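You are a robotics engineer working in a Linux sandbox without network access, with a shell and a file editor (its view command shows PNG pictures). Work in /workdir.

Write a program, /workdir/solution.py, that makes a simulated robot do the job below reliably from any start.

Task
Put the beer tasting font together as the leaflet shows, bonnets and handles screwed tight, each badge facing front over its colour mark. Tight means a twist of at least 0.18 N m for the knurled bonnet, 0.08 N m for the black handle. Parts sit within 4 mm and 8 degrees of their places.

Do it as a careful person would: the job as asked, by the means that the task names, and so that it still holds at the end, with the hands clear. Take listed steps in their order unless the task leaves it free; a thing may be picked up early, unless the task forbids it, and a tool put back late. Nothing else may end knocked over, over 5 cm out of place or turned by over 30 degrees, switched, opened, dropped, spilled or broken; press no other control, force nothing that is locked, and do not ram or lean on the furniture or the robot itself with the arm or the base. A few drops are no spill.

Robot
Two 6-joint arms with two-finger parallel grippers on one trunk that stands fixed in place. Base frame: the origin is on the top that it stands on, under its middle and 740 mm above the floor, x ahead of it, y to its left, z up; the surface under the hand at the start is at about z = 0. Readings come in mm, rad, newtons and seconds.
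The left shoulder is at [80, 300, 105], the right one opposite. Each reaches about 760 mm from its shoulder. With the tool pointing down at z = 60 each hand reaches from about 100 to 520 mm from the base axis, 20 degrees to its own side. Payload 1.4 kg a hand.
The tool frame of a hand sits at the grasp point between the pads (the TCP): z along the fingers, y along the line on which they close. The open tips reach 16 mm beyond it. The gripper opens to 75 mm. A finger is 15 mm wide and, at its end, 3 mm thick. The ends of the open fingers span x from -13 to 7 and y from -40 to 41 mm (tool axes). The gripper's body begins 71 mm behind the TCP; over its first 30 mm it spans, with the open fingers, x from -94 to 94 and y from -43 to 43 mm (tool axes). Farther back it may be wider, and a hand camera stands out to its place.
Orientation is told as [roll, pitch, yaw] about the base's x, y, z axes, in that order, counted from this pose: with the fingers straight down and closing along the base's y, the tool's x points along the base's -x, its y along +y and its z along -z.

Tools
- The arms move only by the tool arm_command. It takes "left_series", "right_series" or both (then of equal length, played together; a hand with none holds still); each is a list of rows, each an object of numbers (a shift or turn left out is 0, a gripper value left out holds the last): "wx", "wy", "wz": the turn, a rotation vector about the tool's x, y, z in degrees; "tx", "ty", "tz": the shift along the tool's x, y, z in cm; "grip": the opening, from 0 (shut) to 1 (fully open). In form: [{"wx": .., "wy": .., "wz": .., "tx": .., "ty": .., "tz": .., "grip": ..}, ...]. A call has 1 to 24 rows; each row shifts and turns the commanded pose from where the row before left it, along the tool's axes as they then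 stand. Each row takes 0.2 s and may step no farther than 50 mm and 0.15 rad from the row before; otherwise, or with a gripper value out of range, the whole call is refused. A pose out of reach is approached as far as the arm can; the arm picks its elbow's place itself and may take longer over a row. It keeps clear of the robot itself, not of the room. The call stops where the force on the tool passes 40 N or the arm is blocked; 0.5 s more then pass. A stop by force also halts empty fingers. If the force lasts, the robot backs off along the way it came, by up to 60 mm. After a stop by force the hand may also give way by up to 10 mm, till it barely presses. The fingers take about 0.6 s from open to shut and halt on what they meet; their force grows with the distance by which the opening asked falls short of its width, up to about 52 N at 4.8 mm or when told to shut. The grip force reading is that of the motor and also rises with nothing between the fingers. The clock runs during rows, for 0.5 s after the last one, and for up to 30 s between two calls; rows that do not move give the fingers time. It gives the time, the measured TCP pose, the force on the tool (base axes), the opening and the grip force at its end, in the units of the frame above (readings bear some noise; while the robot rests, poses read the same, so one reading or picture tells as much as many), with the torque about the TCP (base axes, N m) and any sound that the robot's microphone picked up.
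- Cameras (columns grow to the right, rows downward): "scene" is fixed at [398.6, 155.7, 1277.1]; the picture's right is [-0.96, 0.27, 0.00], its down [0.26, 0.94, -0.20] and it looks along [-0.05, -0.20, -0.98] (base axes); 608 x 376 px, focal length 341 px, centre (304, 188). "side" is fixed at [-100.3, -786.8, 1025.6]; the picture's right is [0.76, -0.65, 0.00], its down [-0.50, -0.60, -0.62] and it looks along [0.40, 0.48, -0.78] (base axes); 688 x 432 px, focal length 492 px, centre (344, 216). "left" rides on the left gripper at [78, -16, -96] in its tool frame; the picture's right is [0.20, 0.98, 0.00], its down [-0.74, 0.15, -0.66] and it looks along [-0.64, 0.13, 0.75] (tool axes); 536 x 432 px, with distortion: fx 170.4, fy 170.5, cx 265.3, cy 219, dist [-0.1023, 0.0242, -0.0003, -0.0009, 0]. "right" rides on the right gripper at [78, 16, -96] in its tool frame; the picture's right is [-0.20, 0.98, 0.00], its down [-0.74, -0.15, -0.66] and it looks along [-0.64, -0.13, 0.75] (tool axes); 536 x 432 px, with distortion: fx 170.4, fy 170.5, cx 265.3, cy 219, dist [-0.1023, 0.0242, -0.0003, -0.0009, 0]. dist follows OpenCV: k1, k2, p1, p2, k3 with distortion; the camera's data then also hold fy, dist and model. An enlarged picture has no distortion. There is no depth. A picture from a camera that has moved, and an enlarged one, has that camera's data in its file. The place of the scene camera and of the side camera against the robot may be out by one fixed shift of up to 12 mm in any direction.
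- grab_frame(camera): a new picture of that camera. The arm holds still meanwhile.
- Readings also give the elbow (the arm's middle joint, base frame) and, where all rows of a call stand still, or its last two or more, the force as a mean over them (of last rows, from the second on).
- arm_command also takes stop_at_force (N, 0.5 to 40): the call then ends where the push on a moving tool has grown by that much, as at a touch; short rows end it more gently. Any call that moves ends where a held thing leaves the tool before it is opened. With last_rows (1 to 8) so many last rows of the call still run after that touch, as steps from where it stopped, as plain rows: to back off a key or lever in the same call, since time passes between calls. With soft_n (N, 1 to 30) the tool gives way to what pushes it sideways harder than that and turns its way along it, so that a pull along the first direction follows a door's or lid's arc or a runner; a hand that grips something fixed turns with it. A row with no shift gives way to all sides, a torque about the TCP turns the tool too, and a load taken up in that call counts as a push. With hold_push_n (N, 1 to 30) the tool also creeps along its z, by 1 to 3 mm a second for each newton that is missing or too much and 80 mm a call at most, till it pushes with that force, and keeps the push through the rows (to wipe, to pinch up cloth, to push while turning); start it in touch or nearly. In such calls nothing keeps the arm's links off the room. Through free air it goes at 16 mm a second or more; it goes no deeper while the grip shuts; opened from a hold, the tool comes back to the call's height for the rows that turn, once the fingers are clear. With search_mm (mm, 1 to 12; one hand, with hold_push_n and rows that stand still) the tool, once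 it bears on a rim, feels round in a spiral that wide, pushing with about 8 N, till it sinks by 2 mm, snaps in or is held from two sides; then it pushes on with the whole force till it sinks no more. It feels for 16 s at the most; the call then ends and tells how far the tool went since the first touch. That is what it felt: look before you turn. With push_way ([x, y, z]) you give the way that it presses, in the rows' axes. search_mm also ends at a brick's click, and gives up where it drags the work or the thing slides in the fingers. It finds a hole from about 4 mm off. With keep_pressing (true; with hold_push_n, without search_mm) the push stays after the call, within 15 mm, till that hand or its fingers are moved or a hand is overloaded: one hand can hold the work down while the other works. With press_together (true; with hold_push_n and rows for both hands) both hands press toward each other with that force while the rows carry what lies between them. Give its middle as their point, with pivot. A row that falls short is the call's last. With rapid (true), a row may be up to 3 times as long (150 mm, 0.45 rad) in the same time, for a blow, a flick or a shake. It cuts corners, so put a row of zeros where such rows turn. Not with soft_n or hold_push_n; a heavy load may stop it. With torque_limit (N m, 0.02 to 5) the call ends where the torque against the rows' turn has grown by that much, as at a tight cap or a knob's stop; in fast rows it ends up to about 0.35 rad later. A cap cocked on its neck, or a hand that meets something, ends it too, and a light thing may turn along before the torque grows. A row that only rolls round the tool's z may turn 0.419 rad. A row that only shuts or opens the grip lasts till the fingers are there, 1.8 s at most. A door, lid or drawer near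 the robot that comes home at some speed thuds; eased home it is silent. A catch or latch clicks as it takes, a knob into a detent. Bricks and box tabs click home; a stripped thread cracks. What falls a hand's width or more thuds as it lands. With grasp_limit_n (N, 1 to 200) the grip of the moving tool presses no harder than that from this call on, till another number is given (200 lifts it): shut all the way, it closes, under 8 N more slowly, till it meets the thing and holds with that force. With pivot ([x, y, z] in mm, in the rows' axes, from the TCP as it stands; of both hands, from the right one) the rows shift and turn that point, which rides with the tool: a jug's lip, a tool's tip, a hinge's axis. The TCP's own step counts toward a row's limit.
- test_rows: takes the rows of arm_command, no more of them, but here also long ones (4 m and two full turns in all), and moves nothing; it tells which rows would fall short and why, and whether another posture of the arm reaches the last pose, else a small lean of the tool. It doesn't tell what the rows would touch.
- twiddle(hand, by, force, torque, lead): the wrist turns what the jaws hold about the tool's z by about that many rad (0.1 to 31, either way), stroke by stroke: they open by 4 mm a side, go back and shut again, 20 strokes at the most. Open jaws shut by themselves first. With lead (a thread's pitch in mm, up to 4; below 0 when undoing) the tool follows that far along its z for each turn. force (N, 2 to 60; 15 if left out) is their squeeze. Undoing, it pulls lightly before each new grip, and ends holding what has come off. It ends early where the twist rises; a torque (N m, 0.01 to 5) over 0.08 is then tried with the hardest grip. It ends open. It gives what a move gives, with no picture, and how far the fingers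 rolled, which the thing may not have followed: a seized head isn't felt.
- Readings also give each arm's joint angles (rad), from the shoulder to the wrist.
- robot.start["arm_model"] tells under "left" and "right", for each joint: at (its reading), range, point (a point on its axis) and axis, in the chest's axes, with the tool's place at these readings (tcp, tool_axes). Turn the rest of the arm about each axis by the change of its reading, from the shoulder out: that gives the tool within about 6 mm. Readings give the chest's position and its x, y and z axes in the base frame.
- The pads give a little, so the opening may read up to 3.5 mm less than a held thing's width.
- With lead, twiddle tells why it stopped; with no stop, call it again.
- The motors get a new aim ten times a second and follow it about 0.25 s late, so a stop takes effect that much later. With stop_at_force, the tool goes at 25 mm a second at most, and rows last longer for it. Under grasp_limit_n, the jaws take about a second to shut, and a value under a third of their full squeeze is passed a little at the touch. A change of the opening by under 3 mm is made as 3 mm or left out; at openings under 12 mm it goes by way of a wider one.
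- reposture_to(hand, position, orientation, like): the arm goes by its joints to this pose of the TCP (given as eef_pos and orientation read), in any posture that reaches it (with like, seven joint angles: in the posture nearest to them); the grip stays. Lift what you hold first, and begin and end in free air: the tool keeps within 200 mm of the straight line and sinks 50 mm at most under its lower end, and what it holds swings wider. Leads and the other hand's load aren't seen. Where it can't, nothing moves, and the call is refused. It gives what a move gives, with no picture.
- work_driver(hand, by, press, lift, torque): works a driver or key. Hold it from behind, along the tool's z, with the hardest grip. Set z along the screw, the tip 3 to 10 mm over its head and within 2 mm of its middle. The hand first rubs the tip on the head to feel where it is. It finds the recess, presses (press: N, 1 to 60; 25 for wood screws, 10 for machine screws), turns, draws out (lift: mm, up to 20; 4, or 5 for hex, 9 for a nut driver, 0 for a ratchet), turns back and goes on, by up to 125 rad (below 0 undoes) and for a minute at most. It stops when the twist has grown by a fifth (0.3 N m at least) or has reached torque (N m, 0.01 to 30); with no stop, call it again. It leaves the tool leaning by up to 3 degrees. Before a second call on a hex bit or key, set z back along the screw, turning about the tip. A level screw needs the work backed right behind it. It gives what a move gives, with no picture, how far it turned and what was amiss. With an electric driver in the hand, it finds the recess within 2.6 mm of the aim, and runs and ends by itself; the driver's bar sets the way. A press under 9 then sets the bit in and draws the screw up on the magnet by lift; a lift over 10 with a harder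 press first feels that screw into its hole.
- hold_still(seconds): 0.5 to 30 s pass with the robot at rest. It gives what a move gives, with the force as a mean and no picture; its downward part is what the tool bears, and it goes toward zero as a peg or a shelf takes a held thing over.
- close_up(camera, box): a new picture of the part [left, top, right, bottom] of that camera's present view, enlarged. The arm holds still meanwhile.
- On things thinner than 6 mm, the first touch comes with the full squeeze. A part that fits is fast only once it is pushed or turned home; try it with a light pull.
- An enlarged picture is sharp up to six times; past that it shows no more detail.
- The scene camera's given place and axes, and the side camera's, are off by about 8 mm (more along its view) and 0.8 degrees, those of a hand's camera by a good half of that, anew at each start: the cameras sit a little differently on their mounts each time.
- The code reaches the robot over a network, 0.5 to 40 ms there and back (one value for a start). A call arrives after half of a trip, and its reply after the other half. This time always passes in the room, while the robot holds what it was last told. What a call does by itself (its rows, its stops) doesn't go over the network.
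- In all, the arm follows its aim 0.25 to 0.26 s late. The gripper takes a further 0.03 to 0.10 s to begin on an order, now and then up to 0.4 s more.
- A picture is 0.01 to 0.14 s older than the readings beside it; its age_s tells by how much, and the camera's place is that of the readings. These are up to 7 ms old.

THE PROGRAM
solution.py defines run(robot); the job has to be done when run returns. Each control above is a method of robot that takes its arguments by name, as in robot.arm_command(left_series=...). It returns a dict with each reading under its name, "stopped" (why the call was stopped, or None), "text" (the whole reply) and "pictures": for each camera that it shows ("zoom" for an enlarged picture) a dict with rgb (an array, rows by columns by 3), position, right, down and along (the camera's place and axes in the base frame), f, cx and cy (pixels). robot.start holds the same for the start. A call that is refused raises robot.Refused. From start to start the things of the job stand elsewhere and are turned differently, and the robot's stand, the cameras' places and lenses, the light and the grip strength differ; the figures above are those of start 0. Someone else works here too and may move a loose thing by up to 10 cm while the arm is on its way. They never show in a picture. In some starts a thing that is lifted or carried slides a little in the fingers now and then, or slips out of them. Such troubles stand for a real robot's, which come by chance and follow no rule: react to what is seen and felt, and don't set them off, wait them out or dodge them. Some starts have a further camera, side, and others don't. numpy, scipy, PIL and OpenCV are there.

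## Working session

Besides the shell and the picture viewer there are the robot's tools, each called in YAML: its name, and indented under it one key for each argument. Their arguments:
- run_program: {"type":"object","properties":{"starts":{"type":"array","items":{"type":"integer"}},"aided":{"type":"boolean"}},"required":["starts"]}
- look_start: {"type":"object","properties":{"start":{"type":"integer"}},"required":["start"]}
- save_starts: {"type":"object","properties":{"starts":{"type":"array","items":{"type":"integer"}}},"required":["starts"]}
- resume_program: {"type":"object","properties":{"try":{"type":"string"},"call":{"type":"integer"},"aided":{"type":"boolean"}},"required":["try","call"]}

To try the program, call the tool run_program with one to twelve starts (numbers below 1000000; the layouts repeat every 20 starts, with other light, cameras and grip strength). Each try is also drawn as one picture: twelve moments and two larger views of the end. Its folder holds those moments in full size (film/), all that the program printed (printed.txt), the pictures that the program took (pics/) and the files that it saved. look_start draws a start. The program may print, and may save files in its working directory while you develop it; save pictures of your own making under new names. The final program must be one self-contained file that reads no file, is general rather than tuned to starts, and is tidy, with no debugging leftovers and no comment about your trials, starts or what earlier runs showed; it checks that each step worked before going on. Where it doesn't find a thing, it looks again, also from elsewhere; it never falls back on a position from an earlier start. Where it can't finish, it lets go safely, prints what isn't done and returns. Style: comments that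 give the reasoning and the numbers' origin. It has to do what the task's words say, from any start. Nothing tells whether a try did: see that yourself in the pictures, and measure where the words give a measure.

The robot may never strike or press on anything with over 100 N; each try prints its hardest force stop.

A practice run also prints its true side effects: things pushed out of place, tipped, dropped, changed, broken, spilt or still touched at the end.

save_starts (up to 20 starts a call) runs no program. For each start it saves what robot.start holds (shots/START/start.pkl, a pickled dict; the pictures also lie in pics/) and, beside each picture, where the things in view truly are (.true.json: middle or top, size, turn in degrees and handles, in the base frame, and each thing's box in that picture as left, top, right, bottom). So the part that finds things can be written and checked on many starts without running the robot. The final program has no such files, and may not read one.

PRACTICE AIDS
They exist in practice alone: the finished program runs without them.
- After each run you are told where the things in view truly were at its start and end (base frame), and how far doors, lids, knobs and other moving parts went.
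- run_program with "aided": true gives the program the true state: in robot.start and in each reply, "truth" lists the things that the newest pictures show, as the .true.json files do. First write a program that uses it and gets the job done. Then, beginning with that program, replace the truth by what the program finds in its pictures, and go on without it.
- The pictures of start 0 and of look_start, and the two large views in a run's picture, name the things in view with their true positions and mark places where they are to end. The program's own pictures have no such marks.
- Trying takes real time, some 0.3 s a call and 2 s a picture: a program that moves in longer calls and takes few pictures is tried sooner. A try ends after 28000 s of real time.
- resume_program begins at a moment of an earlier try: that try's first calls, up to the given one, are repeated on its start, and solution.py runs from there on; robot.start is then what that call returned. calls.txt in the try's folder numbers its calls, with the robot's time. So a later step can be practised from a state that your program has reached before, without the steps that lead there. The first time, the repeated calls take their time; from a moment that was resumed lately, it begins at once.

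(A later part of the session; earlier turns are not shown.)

```bash
cd /workdir; cat src/e_arm.py src/f_bench.py
```

```text
# ======================================================================== the arms

class Arm:
    """One arm with its camera. Poses given to it and by it are true poses in the world, which
    is the base frame as it is tied to the font."""

    def __init__(self, bench, hand):
        self.bench, self.hand, self.posture = bench, hand, Posture(hand, bench.doubts)
        self.command = self.reading()
        self.lens = Picture(bench.robot.start['pictures'][hand])
        self.mount = inv(self.reading()) @ self.lens.C
        self.held, self.grip, self.held_width, self.drift = None, None, 0., np.zeros(6)

    # -------------------------------------------------------------------- readings
    def value(self, name):
        return self.bench.readings[f'{self.hand}_{name}']

    def reading(self):
        R = Rotation.from_euler('xyz', self.value('orientation')).as_matrix()
        return pose(R, self.value('eef_pos')) @ FINGERS_DOWN

    def joints(self):
        return solve_joints(self.hand, self.reading())

    def tool(self):
        return self.posture.tool(self.joints())

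    def width(self):
        return max(self.value('gripper_width'), 0.)

    def body(self, margin=2.):
        """The hand, and the arm's links, as things that hide others or are in their way."""
        points = apply(self.posture.base(), chain(self.hand, self.joints())[0])
        points[0, 2] = 0
        links = [Rod(a, b, 42 + margin, weight=0) for a, b in zip(points[:4], points[1:5])]
        links += [Ball(p, 52 + margin, weight=0) for p in points[1:5]]
        eye = self.mount[:3, 3]
        camera = [Ball(eye + [14, 0, -17], 21, weight=0), Rod(eye + [7, 0, -15], (-13, 0, -122), 8, weight=0)]
        return [Thing('hand', hand_solids(self.width(), margin) + camera, (0, 0, -90), 150, self.tool()),
                Thing('arm', links, points[2], 480, np.eye(4))]

    # -------------------------------------------------------------------- moving
    def send(self, rows, **options):
        """Returns whether all rows ran. Otherwise the command goes on from where the tool is."""
        robot, done = self.bench.robot, True
        for k in range(0, len(rows), 24):
            try:
                self.bench.readings = robot.arm_command(**{self.hand + '_series': rows[k:k + 24]}, **options)
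                done = not self.bench.readings['stopped']
            except robot.Refused as why:
                LOG('REFUSED', why)
                done = False
            if not done:
                break
        distance, angle = apart(self.command, self.reading())
        done = done and distance < 25 and angle < .2
        if not done:
            self.command = self.reading()
        if self.held:
            self.held.T = self.tool() @ self.grip
            if not self.feels(self.held_width):
                part, self.held = self.held, None
                raise Lost(f'the {part.name} slipped out of the fingers')
        return done

    def feels(self, width):
        """Whether the shut fingers hold something that wide; the pads give by up to 3.5 mm."""
        return max(width - 4, width / 3) < self.width() < width + 3

    def follow(self, commands, step=45., opening=None, **options):
        """Straight from command to command, in rows of at most step mm and step / 330 rad."""
        rows = []
        for goal in commands:
            distance, angle = apart(self.command, goal)
            count = max(1, math.ceil(max(distance, angle * 330) / step))
            for left in range(count, 0, -1):
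                ahead = between(self.command, goal, 1 / left)
                x = untwist(inv(self.command) @ ahead) * ([.1] * 3 + [1 / DEG] * 3)
                rows.append(dict(zip(('tx', 'ty', 'tz', 'wx', 'wy', 'wz'), x.tolist())))
                self.command = ahead
        if opening is not None:
            rows[0]['grip'] = min(opening / FULL_WIDTH, 1.)
        return self.send(rows, **options)

    def command_for(self, T):
        return chain(self.hand, self.posture.joints(T))[2]

    def glide(self, *poses, **options):
        return self.follow([self.command_for(T) for T in poses], **options)

    def nudge(self, *poses, learn=.6, step=8., pressing=(0, 0, 0), **options):
        """A short, exact move. The soft joints rest a few mm off their aim, and wander by about
        one, so a share of each miss is learnt and allowed for in the next move; but not a miss
        along the line on which the hand is pressing."""
        goals = [self.command_for(T) for T in poses]
        done = self.follow([goal @ twist(self.drift) for goal in goals], step, **options)
        miss, line = untwist(inv(self.reading()) @ goals[-1]), np.r_[pressing @ self.tool()[:3, :3], 0, 0, 0]
        most = np.repeat((7, .02), 3)
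        self.drift = (self.drift + learn * (miss - miss @ line * line)).clip(-most, most)
        return done

    def miss(self, T, point=PAD_CORNER):
        """By how much a point of the tool misses the place that it has at T."""
        return apply(self.tool(), point) - apply(T, point)

    def settle(self, T, within=.5, point=PAD_CORNER, tries=8):
        """Nudges till the point is so near its place sideways; height is half as critical."""
        for _ in range(tries):
            if np.linalg.norm(self.miss(T, point) * [1, 1, .5]) < within:
                break
            self.nudge(T)

    def open(self, width):
        self.held = None
        self.send([{'grip': min(width / FULL_WIDTH, 1.)}])

    def close(self, force):
        self.send([{'grip': 0.}, {}, {}], grasp_limit_n=force)

    # -------------------------------------------------------------------- planning
    def gaps(self, joints, width, things, load=None):
        """For each set of joint readings, the gap (mm) between each point of the hand and the
        nearest of the things or the table; also the points' heights and their distances from
        the fingertips. load is a held part."""
        balls = hand_balls(width, self.mount[:3, 3])
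        levers = np.hypot(*(balls[:, :3] - PAD_CORNER)[:, ::2].T)
        if load:
            outline = part_outline(load)
            balls = np.vstack([balls, np.column_stack([apply(self.grip, outline[:, :3]), outline[:, 3]])])
        base, points, own = self.posture.base(), [], []
        for q in joints:
            links, _, T = chain(self.hand, self.posture.bent(q))
            forearm = links[2] + np.outer((.4, .7, 1), links[3] - links[2])
            hand = apply(T @ twist(self.posture.x[Posture.TOOL]), balls[:, :3])
            points.append(apply(base, np.vstack([hand, forearm])))
            # The robot refuses to bring the camera near the arm's own foot and upper link.
            rods = [Rod(links[0] * [1, 1, 0], links[0] + 40 * Z, 100), Rod(links[1], links[2], 95)]
            own.append(min(rod.distance(apply(T, self.mount[None, :3, 3]))[0] for rod in rods))
        levers = np.r_[levers, np.zeros(len(balls) - len(levers)), [200] * 3]
        radii, points = np.tile(np.r_[balls[:, 3], [55] * 3], len(joints)), np.concatenate(points)
        heights = points[:, 2] - radii
        gaps = heights.copy()
        for thing in things:
            near = np.flatnonzero(np.linalg.norm(points - thing.centre(), axis=1) - radii < thing.radius + 30)
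            if len(near):
                gaps[near] = np.minimum(gaps[near], thing.distance(points[near]) - radii[near])
        gaps = gaps.reshape(len(joints), -1)
        gaps[:, -1] = np.minimum(gaps[:, -1], np.array(own) + 8)
        return gaps, heights.reshape(gaps.shape), levers

    def ease(self, poses, width, ignore=None):
        """How well the arm can take these poses for fine work: from 0 (barely) to 1, or below 0.
        The fingertips are placed to half a millimetre, the far parts of the hand to a centimetre."""
        joints = []
        for T in poses:
            joints.append(self.posture.joints(T))
            if joint_room(joints[-1]) < .04:
                return -1.
        gaps, _, levers = self.gaps(joints, width, [t for t in self.bench.obstacles() if t is not ignore])
        room = (min(map(joint_room, joints)) - .04) / .2
        return min(room, (gaps / (.5 + np.minimum(.1 * levers, 12))).min() - .4, 1.)

    def clearances(self, joints, width):
        """Room (mm) for travelling, beyond a margin that grows from the fingertips to 8 mm.
        Unknown loose parts are up to 76 mm high, so the table counts as that much higher."""
        things = [t for t in self.bench.obstacles() if t is not self.held] + self.bench.other(self).body(margin=35)
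        gaps, heights, levers = self.gaps(joints, width, things, self.held)
        return np.column_stack([(gaps - np.minimum(.15 * levers, 8)).min(1), heights.min(1) - 76])

    def route(self, goal, width):
        """Joint readings to pass on the way to goal. If the straight way is not free, random
        branches grow from both ends till two meet, and the detour is then cut short."""
        start, random = self.joints(), np.random.default_rng(0)
        ends = self.clearances([start, goal], width)

        def free(a, b):
            way = joint_steps(a, b, 20)[::-1]
            # Near a tight end the way may be as tight as that end, elsewhere it has 10 mm to spare.
            from_ends = np.abs(way[:, None] - [start, goal]).max(2, keepdims=True) * 400
            needed = (np.minimum(ends, 10) - [1, 8] + .05 * from_ends).min(1).clip(max=10)
            return all((self.clearances(way[k::4], width) > needed[k::4]).all() for k in range(min(4, len(way))))

        def nearest(branches, q):
            return min(branches, key=lambda branch: np.linalg.norm((branch[-1] - q) * JOINT_LEVERS))

        trees, way = ([[start]], [[goal]]), [start, goal] if free(start, goal) else None
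        for attempt in range(1500):
            if way:
                break
            side, size = attempt % 2, min(.2 + attempt / 300, .9)
            aim = start + (goal - start) * random.uniform(-.1, 1.1) + size * random.normal([0, -.6, .2, 0, 0, 0], .7)
            aim = aim.clip(*(JOINT_RANGE + [.08, -.08]).T)
            branch = nearest(trees[side], aim)
            via = branch[-1] + (aim - branch[-1]) * random.choice((.15, .4, 1))
            if free(branch[-1], via):
                trees[side].append(branch + [via])
                other = nearest(trees[1 - side], via)
                if free(via, other[-1]):
                    way = (branch + [via] + other[::-1])[::1 - 2 * side]
        if not way:
            raise Failed(f'no free way for the {self.hand} arm')
        stops = [0]
        while stops[-1] < len(way) - 1:
            stops.append(next(k for k in range(len(way) - 1, 0, -1) if k == stops[-1] + 1 or free(way[stops[-1]], way[k])))
        return [way[k] for k in stops[1:]]

    def travel(self, T, opening=None):
        """To T along a free way. In joint space no point of the way is out of reach."""
        goal, self.drift = self.posture.joints(T), np.zeros(6)
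        for _ in range(3):
            stops = [self.joints()] + self.route(goal, max(self.width(), opening or 0))
            way = np.vstack([joint_steps(a, b, 40) for a, b in zip(stops, stops[1:])])
            if self.follow([chain(self.hand, q)[2] for q in way], step=49, opening=opening):
                return
        raise Failed(f'the {self.hand} arm is stopped on its way')

    # -------------------------------------------------------------------- seeing
    def pictures(self, *regions, wide=True):
        """The wide picture, and an enlarged one of each region (centre, radius)."""
        C, robot = self.tool() @ self.mount, self.bench.robot
        self.lens.C = C
        shots = [robot.grab_frame(camera=self.hand)['pictures'][self.hand]] if wide else []
        shots += [robot.close_up(camera=self.hand, box=zoom_box(self.lens, *region))['pictures']['zoom'] for region in regions]
        return [Picture(shot, C) for shot in shots]

    def in_view(self, part, T, tool):
        """The share of a part at T that no other thing hides from the camera."""
        eye = apply(tool, self.mount[:3, 3])
        sights = apply(T, part_outline(part)[:, :3]) - eye
        others = [thing for thing in self.bench.things if thing.kind and math.dist(thing.T[:2, 3], T[:2, 3]) > 10 and thing is not part]
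        return 1 - np.mean(np.any([thing.hides(eye, sights) for thing in others], 0))

    def expect(self, thing):
        """How the twist by which this hand misjudges a thing goes with the errors of arms and
        boards, and that twist's covariance."""
        rate, board = np.zeros((6, 72)), thing.board or thing
        if thing is not self.held:
            rate[:, Doubts.SLOTS[self.hand]] = -adjoint(inv(thing.T)) @ self.posture.move_to(self.joints())
        if board.name in Doubts.SLOTS:
            rate[:, Doubts.SLOTS[board.name]] = adjoint(inv(thing.T) @ board.T)
        return rate, rate @ self.bench.doubts.cov @ rate.T + thing.doubt + spread([.2] * 3, [.001] * 3)

    def match(self, thing, pictures, **effort):
        """Fits a thing in this hand's pictures."""
        prior, C = self.expect(thing)[1], self.tool() @ self.mount
        for picture in pictures:
            picture.C = C
        return search([(p, thing.solids) for p in pictures], thing.T, prior, self.bench.blockers(thing), **effort)

    def sight(self, thing, pictures, least=.35):
        """Fits a thing. If the share least of its edges is found, the misfit is shared out
        between the thing's pose and the arm's errors. Returns whether it was."""
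        fit, (rate, prior), C = self.match(thing, pictures), self.expect(thing), pictures[0].C
        self.bench.note(self.hand, thing, pictures, fit)
        if min(fit.score, fit.all_round) < least or fit.hits < 20:
            return False
        self.bench.learn(rate, prior, fit)
        self.bench.correct(thing, prior, fit)
        C = thing.T @ inv(fit.T) @ C
        for picture in pictures:
            picture.C = C
        if self.held:
            self.held.T = self.tool() @ self.grip
        return True


def joint_steps(a, b, step):
    """Joint readings from a (left out) to b that move the tool by about step mm each."""
    turn_rate = np.abs([b[0] - a[0], (b - a)[1:4].sum(), b[4] - a[4], b[5] - a[5]])
    count = max(np.linalg.norm((b - a) * JOINT_LEVERS), 320 * np.linalg.norm(turn_rate)) / step
    return np.linspace(a, b, math.ceil(count + 1e-9) + 1)[1:]


def part_outline(part):
    """Points with radii that cover a part."""
    if part.kind in ('tray', 'grid'):
        return np.array([(x, y, z, 0) for x in np.linspace(-135, 135, 19) for y in (-28, 0, 28) for z in (0, part.height)])
    if part.kind == 'badge':
        return np.array([(0, 25 * math.sin(a), 47 + 25 * math.cos(a), 4) for a in np.arange(12) * 30 * DEG] + [(0, 0, 8, 8)])
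    r = {'pin': 7, 'washer': 10.5, 'bonnet': 15.6, 'handle': 13}[part.kind]
    return np.array([(r * math.cos(a), r * math.sin(a), z, 0) for a in np.arange(8) * 45 * DEG
                     for z in np.linspace(0, part.height, part.height // 15 + 2)])


def zoom_box(lens, centre, radius):
    """The part of a camera's view that holds a ball; enlarging gains nothing beyond six times."""
    point = apply(inv(lens.C), centre)
    uv = lens.pixels(point + radius * np.vstack([across(unit(point)), -np.array(across(unit(point)))]))
    half = lens.size * np.clip((np.ptp(uv, axis=0) / lens.size).max(), 1 / 6, 1) / 2
    middle = np.clip(lens.pixels(point), half, lens.size - half)
    return [int(v) for v in np.r_[middle - half, middle + half].round()]


# ======================================================================== the bench

class Bench:
    """What is known of the work place."""

    def __init__(self, robot):
        self.robot, self.readings = robot, robot.start
        self.things, self.parts, self.font, self.earlier, self.doubts = [], [], None, {}, Doubts()
        self.marks, self.fitted = (), {}
        self.cameras = {name: Picture(data) for name, data in robot.start['pictures'].items() if name not in SIDE}
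        self.arms = {hand: Arm(self, hand) for hand in SIDE}
        # The scene camera's pole stands on the base frame's origin.
        self.pole = Thing('pole', [upright(0, 0, 0, 900, 60)], (0, 0, 300), 400, np.eye(4))
        # The font stands about in the middle of the table, 840 mm from the wall on its left.
        self.wall = Thing('wall', [Box((-900, 760, 0), (900, 900, 900))], (0, 0, 0), 1500, shift(y=-190))

    def other(self, arm):
        return self.arms['left' if arm.hand == 'right' else 'right']

    def all(self, kind):
        return [part for part in self.parts if part.kind == kind]

    def obstacles(self):
        foot = [Box((-55, -105, 0), (45, 105, 22)), upright(0, 0, 0, 105, 42)]
        feet = [Thing('foot', foot, (0, 0, 50), 130, arm.posture.base() @ shift(*arm_base(hand)[:2])) for hand, arm in self.arms.items()]
        return self.things + [self.pole, self.wall] + feet

    def blockers(self, thing):
        return [t for t in self.things if t is not thing] + [t for arm in self.arms.values() for t in arm.body()]

    def put(self, thing, T, doubt=None):
        """Corrects a thing's pose, and with a board that of the parts on it."""
        for part in self.parts:
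            if part.board is thing:
                part.T = T @ inv(thing.T) @ part.T
        thing.T = T
        if doubt is not None and thing.name in STORED:
            self.doubts.renew(thing.name, doubt)
        elif doubt is not None:
            thing.doubt = doubt
        if thing not in self.things:
            self.things.append(thing)

    def learn(self, rate, prior, fit):
        errors = self.doubts.learn(rate, prior, fit)
        for hand, arm in self.arms.items():
            arm.posture.x += errors[hand]
        for board in self.things:
            if board.name in STORED:
                self.put(board, board.T @ twist(errors[board.name]))

    def correct(self, thing, prior, fit):
        """Gives the thing that share of a fit's twist which its own doubt has in the prior."""
        gain = thing.doubt @ np.linalg.inv(prior)
        thing.doubt = thing.doubt - gain @ (prior - fit.cov) @ gain.T
        self.put(thing, thing.T @ twist(gain @ fit.x))
        for arm in self.arms.values():
            if arm.held is thing:
                arm.grip = inv(arm.tool()) @ thing.T

    def forget(self, part):
        if part in self.things:
            self.things.remove(part)

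    def watch(self, part):
        """Fits a part near the font from the fixed cameras, each set right by the font first."""
        for name, lens in self.cameras.items():
            picture = self.enlarged(name, part.centre(), 175)
            fit = search([(picture, self.font.solids)], self.font.T, spread([1.] * 3, [.001] * 3), self.blockers(self.font))
            self.note(name, self.font, [picture], fit)
            picture.C = self.font.T @ inv(fit.T) @ lens.C
            prior = part.doubt + spread([.7] * 3, [.003] * 3)
            fit = search([(picture, part.solids)], part.T, prior, self.blockers(part))
            self.note(name, part, [picture], fit)
            if fit.score > .4 and fit.hits > 30:
                self.correct(part, prior, fit)

    def clear_for(self, arm=None):
        """One arm works at a time; the other waits at the side."""
        for other in self.arms.values():
            if other is not arm and apart(other.tool(), park_pose(other.hand))[0] > 60:
                other.travel(park_pose(other.hand))

    def enlarged(self, camera, centre, radius):
        lens = self.cameras[camera]
        return Picture(self.robot.close_up(camera=camera, box=zoom_box(lens, centre, radius))['pictures']['zoom'], lens.C)

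    def overview(self):
        """From each fixed camera, the wide picture and three enlarged ones that cover the table."""
        return {name: [Picture(self.robot.grab_frame(camera=name)['pictures'][name], lens.C)]
                + [self.enlarged(name, (370, y, 30), 290) for y in (300, -130, -540)] for name, lens in self.cameras.items()}

    def note(self, *what):
        pass


def park_pose(hand, heading=100 * DEG):
    """Drawn in and swung aside: clear of the wall, and hiding little from the fixed cameras."""
    return flat(*arm_base(hand)[:2], heading * SIDE[hand]) @ pointing((190, 0, 285), 0, 35 * DEG)


def viewpoint(arm, point, distance, tilt, turned_by=0.):
    """A free tool pose from which the camera sees a point past the fingers: as near as may be
    to the given distance, tilt, and heading off the arm's own direction. None if there is none."""
    radial = math.atan2(*(point - arm_base(arm.hand))[1::-1])
    options = itertools.product(np.arange(0, 71, 10) * DEG, np.arange(-80, 81, 20) * DEG, (1, 1.25, 1.5, 1.9))
    for t, heading, farther in sorted(options, key=lambda o: 1.5 * abs(o[0] - tilt) + abs(o[1] - turned_by) + 2 * o[2]):
        T = pointing((0, 0, 0), radial + heading, t)
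        T[:3, 3] = point - T[:3, :3] @ (arm.mount[:3, 3] + distance * farther * unit([-.2, 0, 1]))
        q = arm.posture.joints(T)
        if joint_room(q) > .15 and arm.clearances([q], FULL_WIDTH).min() > 20:
            return T
    return None


def calibrate(arm):
    """Finds the hand camera's true place from the fingers, which it sees against the bare table
    between the arms."""
    s = SIDE[arm.hand]
    arm.travel(pointing((150, 100 * s, 130), -75 * DEG * s))
    pictures, widths = [], []
    for width in (75, 45, 19, 0):
        arm.open(width)
        pictures += arm.pictures((apply(arm.tool(), (0, 0, -15)), 52), wide=False)
        widths.append(arm.width())
    arm.mount, score = find_mount(pictures, widths, arm.mount)
    return score
```

```bash
cd /workdir; cat src/g_find.py src/g_hunt.py
```

```text
# ======================================================================== finding things

class TopView:
    """Pictures from one camera laid onto the level plane at height z, in cells of CELL mm.
    Colours are relative to the table's, which fills most of the area that the arms reach."""

    CELL, CORNER, SIZE = 2.5, np.array([40., -900.]), (272, 624)

    def __init__(self, pictures, z, blockers):
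        cells = self.CORNER + self.CELL * np.indices(self.SIZE).transpose(1, 2, 0)
        points, eye = np.dstack([cells, np.full(self.SIZE, z)]), pictures[0].C[:3, 3]
        self.rgb, self.seen = np.zeros(points.shape, np.float32), np.zeros(self.SIZE, bool)
        for picture in pictures:
            local = apply(inv(picture.C), points)
            shown = picture.shows(local)
            image = picture.blurred(.7)
            layer = cv2.remap(image, picture.pixels(local).astype(np.float32), None, cv2.INTER_LINEAR)
            both = shown & self.seen
            gain = np.median((self.rgb[both] + 1) / (layer[both] + 1), axis=0) if both.any() else 1
            self.rgb[shown], self.seen = (layer * gain)[shown], self.seen | shown
        sights = (points[::2, ::2] - eye).reshape(-1, 3)
        hidden = np.any([thing.hides(eye, sights) for thing in blockers], 0).reshape(-1, self.SIZE[1] // 2)
        self.seen &= cv2.dilate(np.kron(hidden, np.ones((2, 2))), np.ones((3, 3))) == 0
        self.rgb = np.where(self.seen[..., None], self.rgb / np.median(self.rgb[self.seen], axis=0), 1)

    def warmth(self):
        return (self.rgb[..., 0] - self.rgb[..., 2]) / (self.rgb.sum(2) + .5)

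    def darkness(self):
        return -np.log(self.rgb.max(2).clip(.25, 1.1))

    def stripes(self):
        grey = np.log(self.rgb.mean(2) + .2)
        return np.abs(grey - cv2.GaussianBlur(grey, (0, 0), 1.5))

    def oddness(self, size):
        """How far each colour is from the usual one within size mm."""
        image = np.uint8((np.log(self.rgb + .15) * 60 + 140).clip(0, 255))
        usual = cv2.medianBlur(image, 2 * round(size / self.CELL) + 1)
        return (np.linalg.norm(image - usual.astype(float), axis=2) / 60).clip(max=1.2)

    def change(self, earlier):
        return np.linalg.norm(np.log((self.rgb + .15) / (earlier.rgb + .15)), axis=2) + ~earlier.seen

    def only_near(self, point, reach):
        cells = self.CORNER + self.CELL * np.indices(self.SIZE).transpose(1, 2, 0)
        self.seen &= np.linalg.norm(cells - point[:2], axis=2) < reach

    def patches(self, feature, length, width, count):
        """Level poses of the rectangles in which the feature most exceeds that all round them."""
        step = min(.3, .35 * width / length, 20 / length)
        yaws = np.linspace(0, math.pi, round(math.pi / step), endpoint=False)
        offsets = lattice(*[(math.hypot(length, width) / 2 + 12, self.CELL)] * 2)
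        side, scores = math.isqrt(len(offsets)), []
        layers = np.dstack([feature * self.seen, self.seen]).astype(np.float32)
        for yaw in yaws:
            beyond = (np.abs(offsets @ rotation(yaw * Z)[:2, :2]) - [length / 2, width / 2]).max(1).reshape(side, side)
            inner, outer = (cv2.filter2D(layers, -1, mask / mask.sum(), borderType=cv2.BORDER_CONSTANT)
                            for mask in (beyond < 0, (beyond > 2) & (beyond < 12)))
            scores.append((inner[..., 0] / (inner[..., 1] + .1) - outer[..., 0] / (outer[..., 1] + .01))
                          * np.sqrt(outer[..., 1].clip(0)))
        best, turned_by, found = np.max(scores, 0), yaws[np.argmax(scores, 0)], []
        for _ in range(count):
            cell = np.unravel_index(best.argmax(), self.SIZE)
            found.append(flat(*(self.CORNER + self.CELL * np.array(cell)), turned_by[cell]))
            cv2.circle(best, (int(cell[1]), int(cell[0])), round(.6 * max(width, length / 2) / self.CELL), -9, -1)
        return found


# What tells a thing from above: a feature, and the height, length and width of its patch.
SIGNS = {'font': (TopView.warmth, 170, 264, 53), 'parts board': (TopView.warmth, 10, 219, 129),
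         'handle board': (TopView.warmth, 10, 219, 129), 'tray': (TopView.darkness, 20, 269, 55),
         'grid': (TopView.stripes, 14, 270, 56)}
STORED_DOUBT = spread(1.5, 1.5, .5, .01, .01, .01)
LEVEL_DOUBT = spread(7, 7, 2, .004, .004, .05)


def most_central(pictures, point):
    return min(pictures[1:] or pictures, key=lambda p: np.abs(p.pixels(apply(inv(p.C), point)) / p.size - .5).max())


def candidates(bench, thing, pictures, count):
    feature, z, length, width = SIGNS[thing.kind or thing.name]
    view = TopView(pictures, z, bench.blockers(thing))
    return view.patches(feature(view), length, width, count)


def facing_robot(T):
    return T if T[0, 0] > 0 else T @ turn(Z, math.pi)


def find_font(bench, views):
    """The font defines the world; the fixed cameras' poses are corrected to agree with it."""
    font = font_model()
    for camera, pictures in list(views.items()):
        trials = [facing_robot(T @ turn(Z, math.pi / 2)) for T in candidates(bench, font, pictures, 2)]
        fits = [search([(most_central(pictures, T[:3, 3]), font.solids)], T, spread(9, 9, 12, .012, .012, .04),
                       bench.blockers(font)) for T in (trials if font.T is None else [font.T])]
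        fit = max(fits, key=lambda fit: fit.hits)
        bench.note(camera, font, [most_central(pictures, fit.T[:3, 3])], fit)
        if fit.score < .35:
            del bench.cameras[camera], views[camera]
            continue
        if font.T is None:
            font.T = flat(*fit.T[:2, 3], yaw_of(fit.T))
        bench.cameras[camera].C[:] = font.T @ inv(fit.T) @ bench.cameras[camera].C
    if font.T is None:
        raise Failed('the font is not to be seen')
    bench.font = font
    bench.put(font, font.T)
    bench.wall.T = shift(y=max(font.T[1, 3], bench.wall.T[1, 3]))


def find_leaflets(bench, views):
    """The two cards stand behind the work. They matter only as things not to knock over."""
    fits = [(search([(pictures[0], card.solids) for pictures in views.values()], flat(580, y, yaw),
                    spread(45, 60, 5, .01, .01, .07), bench.blockers(card), keep=1), card)
            for card in map(leaflet_model, (420, 297)) for y in (-550, -350, -100, 150, 350) for yaw in (-.2, 0, .2)]
    while fits:
        fit, card = max(fits, key=lambda pair: pair[0].hits * pair[0].score)
        card.T = flat(*fit.T[:2, 3], yaw_of(fit.T))
        bench.note('scene', card, views['scene'][:1], fit)
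        bench.things.append(card)
        fits = [(f, c) for f, c in fits if c is not card and abs(f.T[1, 3] - fit.T[1, 3]) > 340]


def find(bench, thing, views):
    """Looks for a board, the tray or the grid on the table. Returns whether it was found."""
    # The washers tell the two boards apart.
    fits, washers = [], [Ring((x, 0, 23), Z, 10.45, WHITE, 3.) for x in (-75, 0, 75) if thing.name == 'parts board']
    others = [other for other in bench.things if other is not thing and other.kind not in PATCHES]
    for pictures in views.values():
        for T in candidates(bench, thing, pictures, 3):
            if all(math.dist(T[:2, 3], other.centre()[:2]) > 70 for other in others):
                shown = [(most_central(p, T[:3, 3]), thing.solids + washers) for p in views.values()]
                fits.append((search(shown, facing_robot(T), LEVEL_DOUBT, bench.blockers(thing), keep=2), shown))
    if not fits:
        return False
    fit, shown = max(fits, key=lambda pair: pair[0].hits * pair[0].score ** 2)
    bench.note('scene', thing, [p for p, _ in shown], fit)
    if fit.score < .45:
        return False
    bench.put(thing, flat(*fit.T[:2, 3], yaw_of(fit.T)), spread(3, 3, .3, .002, .002, .015))
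    return True


def survey(bench):
    for arm in bench.arms.values():
        start, s = arm.tool()[:3, 3], SIDE[arm.hand]
        # The hands start over the low things; back and outward leads away from the font.
        arm.glide(pointing(start + [-50, 25 * s, 35], 0, 12 * DEG), *(park_pose(arm.hand, h * DEG) for h in (25, 50, 75, 100)))
    views = bench.earlier = bench.overview()
    find_font(bench, views)
    find_leaflets(bench, views)
    bench.parts += [part_model('tray'), part_model('grid')]
    for thing in [parts_board_model(), handle_board_model()] + bench.parts:
        if not find(bench, thing, views):
            raise Failed(f'the {thing.name} is not to be seen')
        for kind, y, z in STORED.get(thing.name, ()):
            for x in (-75, 0, 75):
                part = part_model(kind)
                part.board = thing
                bench.parts.append(part)
                bench.put(part, thing.T @ shift(x, y, z), STORED_DOUBT)


# ======================================================================== looking for lost parts

# Length and width of the patch that a small part makes from above.
PATCHES = {'pin': (55, 10), 'washer': (19, 19), 'bonnet': (28, 26), 'handle': (60, 24), 'badge': (52, 50)}
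# A part that has fallen over rests on two rings, given by their heights along it and their radii.
RINGS = {'pin': ((20, 7), (64.5, 3.9)), 'bonnet': ((0, 15.6), (16, 15.6)),
         'handle': ((0, 9.2), (64.5, 13.25)), 'badge': ((0, 3.5), (70, 3.5))}


def ground(bench, point):
    """The height of what a part would lie on there: table, board, plate, tray or grid."""
    heights = np.arange(44.5, 0, -1)
    line = np.column_stack([np.tile(point[:2], (len(heights), 1)), heights])
    inside = np.any([thing.distance(line) < 0 for thing in bench.things if thing.radius > 100], 0)
    return heights[inside.argmax()] + .5 if inside.any() else 0.


def lying(bench, part, point, yaw):
    """The pose of a part that lies with its middle over the point and its top toward yaw."""
    way, ((z0, r0), (z1, r1)) = np.array([math.cos(yaw), math.sin(yaw), 0]), RINGS[part.kind]
    h0, h1 = (ground(bench, point + (z - part.height / 2) * way) + r for z, r in RINGS[part.kind])
    slope = math.asin(np.clip((h1 - h0) / (z1 - z0), -.6, .6))
    middle = max(h0 + (part.height / 2 - z0) * math.sin(slope), ground(bench, point) + (r0 + r1) / 2)
    return flat(*point[:2], yaw, middle) @ turn(Y, math.pi / 2 - slope) @ shift(z=-part.height / 2)


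def resting_poses(bench, part, point, count):
    """The ways in which a part can rest at a point, with count directions where that matters."""
    yaws, standing = np.linspace(0, 2 * math.pi, count, endpoint=False), flat(*point[:2], 0, ground(bench, point))
    if part.kind in ('tray', 'grid'):
        return [standing @ turn(Z, yaw / 2) for yaw in yaws]
    poses = [lying(bench, part, point, yaw) for yaw in yaws if part.kind in RINGS]
    if part.kind == 'badge':
        return poses + [T @ turn(Z, math.pi) for T in poses]
    return [standing] + poses


def stored_places(bench, kind):
    """The empty places for such a part on its board."""
    places = [board.T @ shift(x, y, z) for board in bench.things
              for stored, y, z in STORED.get(board.name, ()) if stored == kind for x in (-75, 0, 75)]
    return [T for T in places if all(math.dist(t.T[:3, 3], T[:3, 3]) > 15 for t in bench.things if t.kind)]


def resting_doubt(part, T, slide):
    """Doubt about a pose that rests on something, tipping and turning about the part's middle."""
    upright_and_round = abs(T[2, 2]) > .9 and part.kind != 'badge'
    carried = adjoint(inv(T) @ shift(*apply(T, part.middle)))
    tip, spin = (.03, .001) if upright_and_round else (.05, .14)
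    return carried @ spread(slide, slide, 1.5, tip, tip, spin) @ carried.T


def known(bench, part, T):
    """Whether a part at T would be where another one is known to be."""
    return any(other.distance(apply(T, [part.middle]))[0] < 3 for other in bench.things
               if other.kind in PATCHES and other is not part)


def sight_marks(arm, point, pictures):
    """Sights the board or font that is nearest to the point, which sets the arm right there."""
    marks = [t for t in arm.bench.things if t is arm.bench.font or t.name in STORED]
    mark = min(marks, key=lambda t: t.distance(point[None])[0])
    return mark.distance(point[None])[0] > 130 or arm.sight(mark, pictures)


def go_and_see(bench, point, distance, tilt, turned_by=0., rather=None):
    """Brings a hand's camera to a view of the point. Returns the arm, or None if neither can."""
    for arm in sorted(bench.arms.values(), key=lambda a: math.dist(point, arm_base(a.hand)) - 150 * (a is rather)):
        bench.clear_for(arm)
        T = viewpoint(arm, point, distance, tilt, turned_by)
        if T is not None:
            arm.travel(T, FULL_WIDTH)
            return arm
    return None


def try_poses(arm, part, poses, slide, pictures):
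    """The poses to which a part's fits lead from these poses, the best first."""
    trials = []
    for part.T in poses:
        part.doubt = resting_doubt(part, part.T, slide)
        fit = arm.match(part, pictures, budget=1000, keep=2)
        trials.append((fit.all_round * math.sqrt(fit.hits), part.T @ twist(fit.x)))
    return [T for _, T in sorted(trials, key=lambda trial: -trial[0]) if not known(arm.bench, part, T)]


def identify(arm, part, point):
    """Tries all the ways in which the part could rest on the sight line through the point."""
    bench = arm.bench
    pictures = arm.pictures((point, part.radius + 35), wide=False)
    eye, poses = pictures[0].C[:3, 3], resting_poses(bench, part, point, 16)
    if part.kind == 'bonnet':
        poses.append(poses[0] @ shift(z=part.height) @ turn(X, math.pi))
    poses = [shift(*(eye - point)[:2] * (apply(T, part.middle)[2] - point[2]) / (eye - point)[2]) @ T for T in poses]
    poses += [T for T in stored_places(bench, part.kind) if math.dist(T[:2, 3], point[:2]) < 50]
    for part.T in try_poses(arm, part, poses, 6, pictures)[:1]:
        if abs(part.T[2, 2]) < .8 and part.kind in RINGS and part.kind != 'badge':
            part.T = shift(*part.T[:3, 3]) @ turn(Z, math.atan2(part.T[1, 2], part.T[0, 2])) @ turn(Y, lean_of(part.T))
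        part.doubt = resting_doubt(part, part.T, 3)
        return arm.sight(part, pictures, .5)
    return False


def scan(bench, part, point, reach, tilt=10 * DEG):
    """Looks for a small part within reach of the point, with a hand's camera."""
    arm = go_and_see(bench, point, 200, tilt)
    if arm is None:
        return False
    pictures, level = arm.pictures((point, reach + 40)), max(ground(bench, point), BOARD_TOP) + 2
    sight_marks(arm, point, pictures)
    view = TopView(pictures, level, bench.blockers(part))
    feature = view.oddness(PATCHES[part.kind][1] + 25)
    view.only_near(point, reach + 50)
    spots = [np.r_[T[:2, 3], level] for T in view.patches(feature, *PATCHES[part.kind], 4)]
    if part.kind in ('washer', 'bonnet'):
        # These may be of the table's colour, but their outline is the same however they stand.
        poses = [resting_poses(bench, part, point + (*step, 0), 0)[0] for step in lattice((reach, 40), (reach, 40))]
        spots[:0] = [apply(T, part.middle) for T in try_poses(arm, part, poses, 10, pictures[1:])[:1]]
    return any(identify(arm, part, spot) for spot in spots)


def hunt(bench, part):
    """Finds a lost part: round where it was, where the fixed cameras see something odd that
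    has changed, and at last by sweeping the table and the corners under the font."""
    if part.board:
        visit(bench, part.board)
    last, part.board = part.centre() * [1, 1, 0] + BOARD_TOP * Z, None
    if ground(bench, last) + part.height > part.centre()[2]:
        part.doubt = resting_doubt(part, part.T, 3)
        arm = go_and_see(bench, part.centre(), 120 + part.radius, 35 * DEG)
        if arm and look_at_part(arm, part, .5):
            return
    if part.kind in PATCHES and scan(bench, part, last, 100):
        return
    bench.clear_for()
    views, earlier = bench.overview(), bench.earlier
    if part.kind not in PATCHES:
        if find(bench, part, views):
            return
    else:
        for name, pictures in views.items():
            view = TopView(pictures, BOARD_TOP + 2, bench.blockers(part))
            feature = view.oddness(PATCHES[part.kind][1] + 25)
            if name in earlier:
                feature = np.minimum(feature, view.change(TopView(earlier[name], BOARD_TOP + 2, [bench.pole])))
            for T in view.patches(feature, *PATCHES[part.kind], 3):
                if scan(bench, part, T[:3, 3] + BOARD_TOP * Z, 30):
                    return
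        spots = [np.array([x, y, BOARD_TOP]) for x in (200, 370, 540) for y in range(-680, 681, 170)]
        for spot in sorted(spots, key=lambda spot: math.dist(spot, last))[:12]:
            if scan(bench, part, spot, 110, 30 * DEG):
                return
    raise Failed(f'the {part.name} is nowhere to be seen')


def visit(bench, board):
    """Looks at a board from near, and returns the arm that did. If someone has moved the board,
    it is sought anew, and its parts go along."""
    for tilt in (25 * DEG, 15 * DEG, 35 * DEG):
        arm = go_and_see(bench, board.centre(), 230, tilt)
        if arm and arm.sight(board, arm.pictures((board.centre(), 140)), .45):
            return arm
        bench.clear_for()
        find(bench, board, bench.overview())
    raise Failed(f'the {board.name} is not to be seen from near')


def colours_at(pictures, points):
    """Which of the three colours is at which of three points."""
    chromas = []
    for picture, point in zip(pictures, points):
        pixels = picture.pixels(apply(inv(picture.C), point)).round().astype(int).clip(0, picture.size - 1)
        rgb = np.median(picture.rgb[pixels[:, 1], pixels[:, 0]], axis=0)
        chromas.append(rgb / (rgb.sum() + 20))
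    return max(itertools.permutations(COLOURS), key=lambda names: sum(c @ COLOURS[n] for c, n in zip(chromas, names)))


def read_marks(bench):
    """Each hand looks at the font from two sides, to learn its arm's errors. Returns the
    colours of the marks, from the left."""
    font, colours = bench.font, None
    for arm in bench.arms.values():
        bench.clear_for(arm)
        calibrate(arm)
        for tilt, turned_by in ((55 * DEG, 0.), (40 * DEG, .6 * SIDE[arm.hand])):
            T = viewpoint(arm, apply(font.T, (-70, 0, 150)), 260, tilt, turned_by)
            if T is not None:
                arm.travel(T, FULL_WIDTH)
                pictures = arm.pictures((font.centre() + 40 * Z, 180))
                if arm.sight(font, pictures) and not colours:
                    patch = np.c_[np.zeros(15), lattice((6, 3), (2, 2))]
                    marks = [apply(font.T, patch + (-7.75, y, 206.3)) for y in (TAP_PITCH, 0, -TAP_PITCH)]
                    colours = colours_at(pictures[1:] * 3, marks)
    if not colours:
        raise Failed('the colour marks are not to be seen')
    return colours


def check_boards(bench):
    """Looks at the parts on each board, reads the badges' colours, and finds what has strayed."""
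    missing = []
    for board in [thing for thing in bench.things if thing.name in STORED]:
        arm = visit(bench, board)
        for kind, y, z in STORED[board.name]:
            row = [part for part in bench.things if part.board is board and part.kind == kind]
            pictures = [arm.pictures((part.centre(), part.radius + 25), wide=False)[0] for part in row]
            if kind == 'badge':
                # The top of the face, which the badge in front does not hide.
                patch = np.c_[np.full(15, -3.4), lattice((8, 4), (2, 2)) + (0, 65)]
                for part, colour in zip(row, colours_at(pictures, [apply(part.T, patch) for part in row])):
                    part.solids, part.colour, part.name = part_model(kind, colour).solids, colour, f'{colour} badge'
            missing += [part for part, picture in zip(row, pictures) if not arm.sight(part, [picture], .45)]
    LOG('missing', [p.name for p in missing])
    for part in missing:
        bench.forget(part)
    # These were gone before the first pictures, so a change since then does not point to them.
    earlier, bench.earlier = bench.earlier, {}
    for part in missing:
        part.board = None
        hunt(bench, part)
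        LOG('found', part.name, part.centre(), part.T[:3, 2])
    bench.earlier = earlier
```

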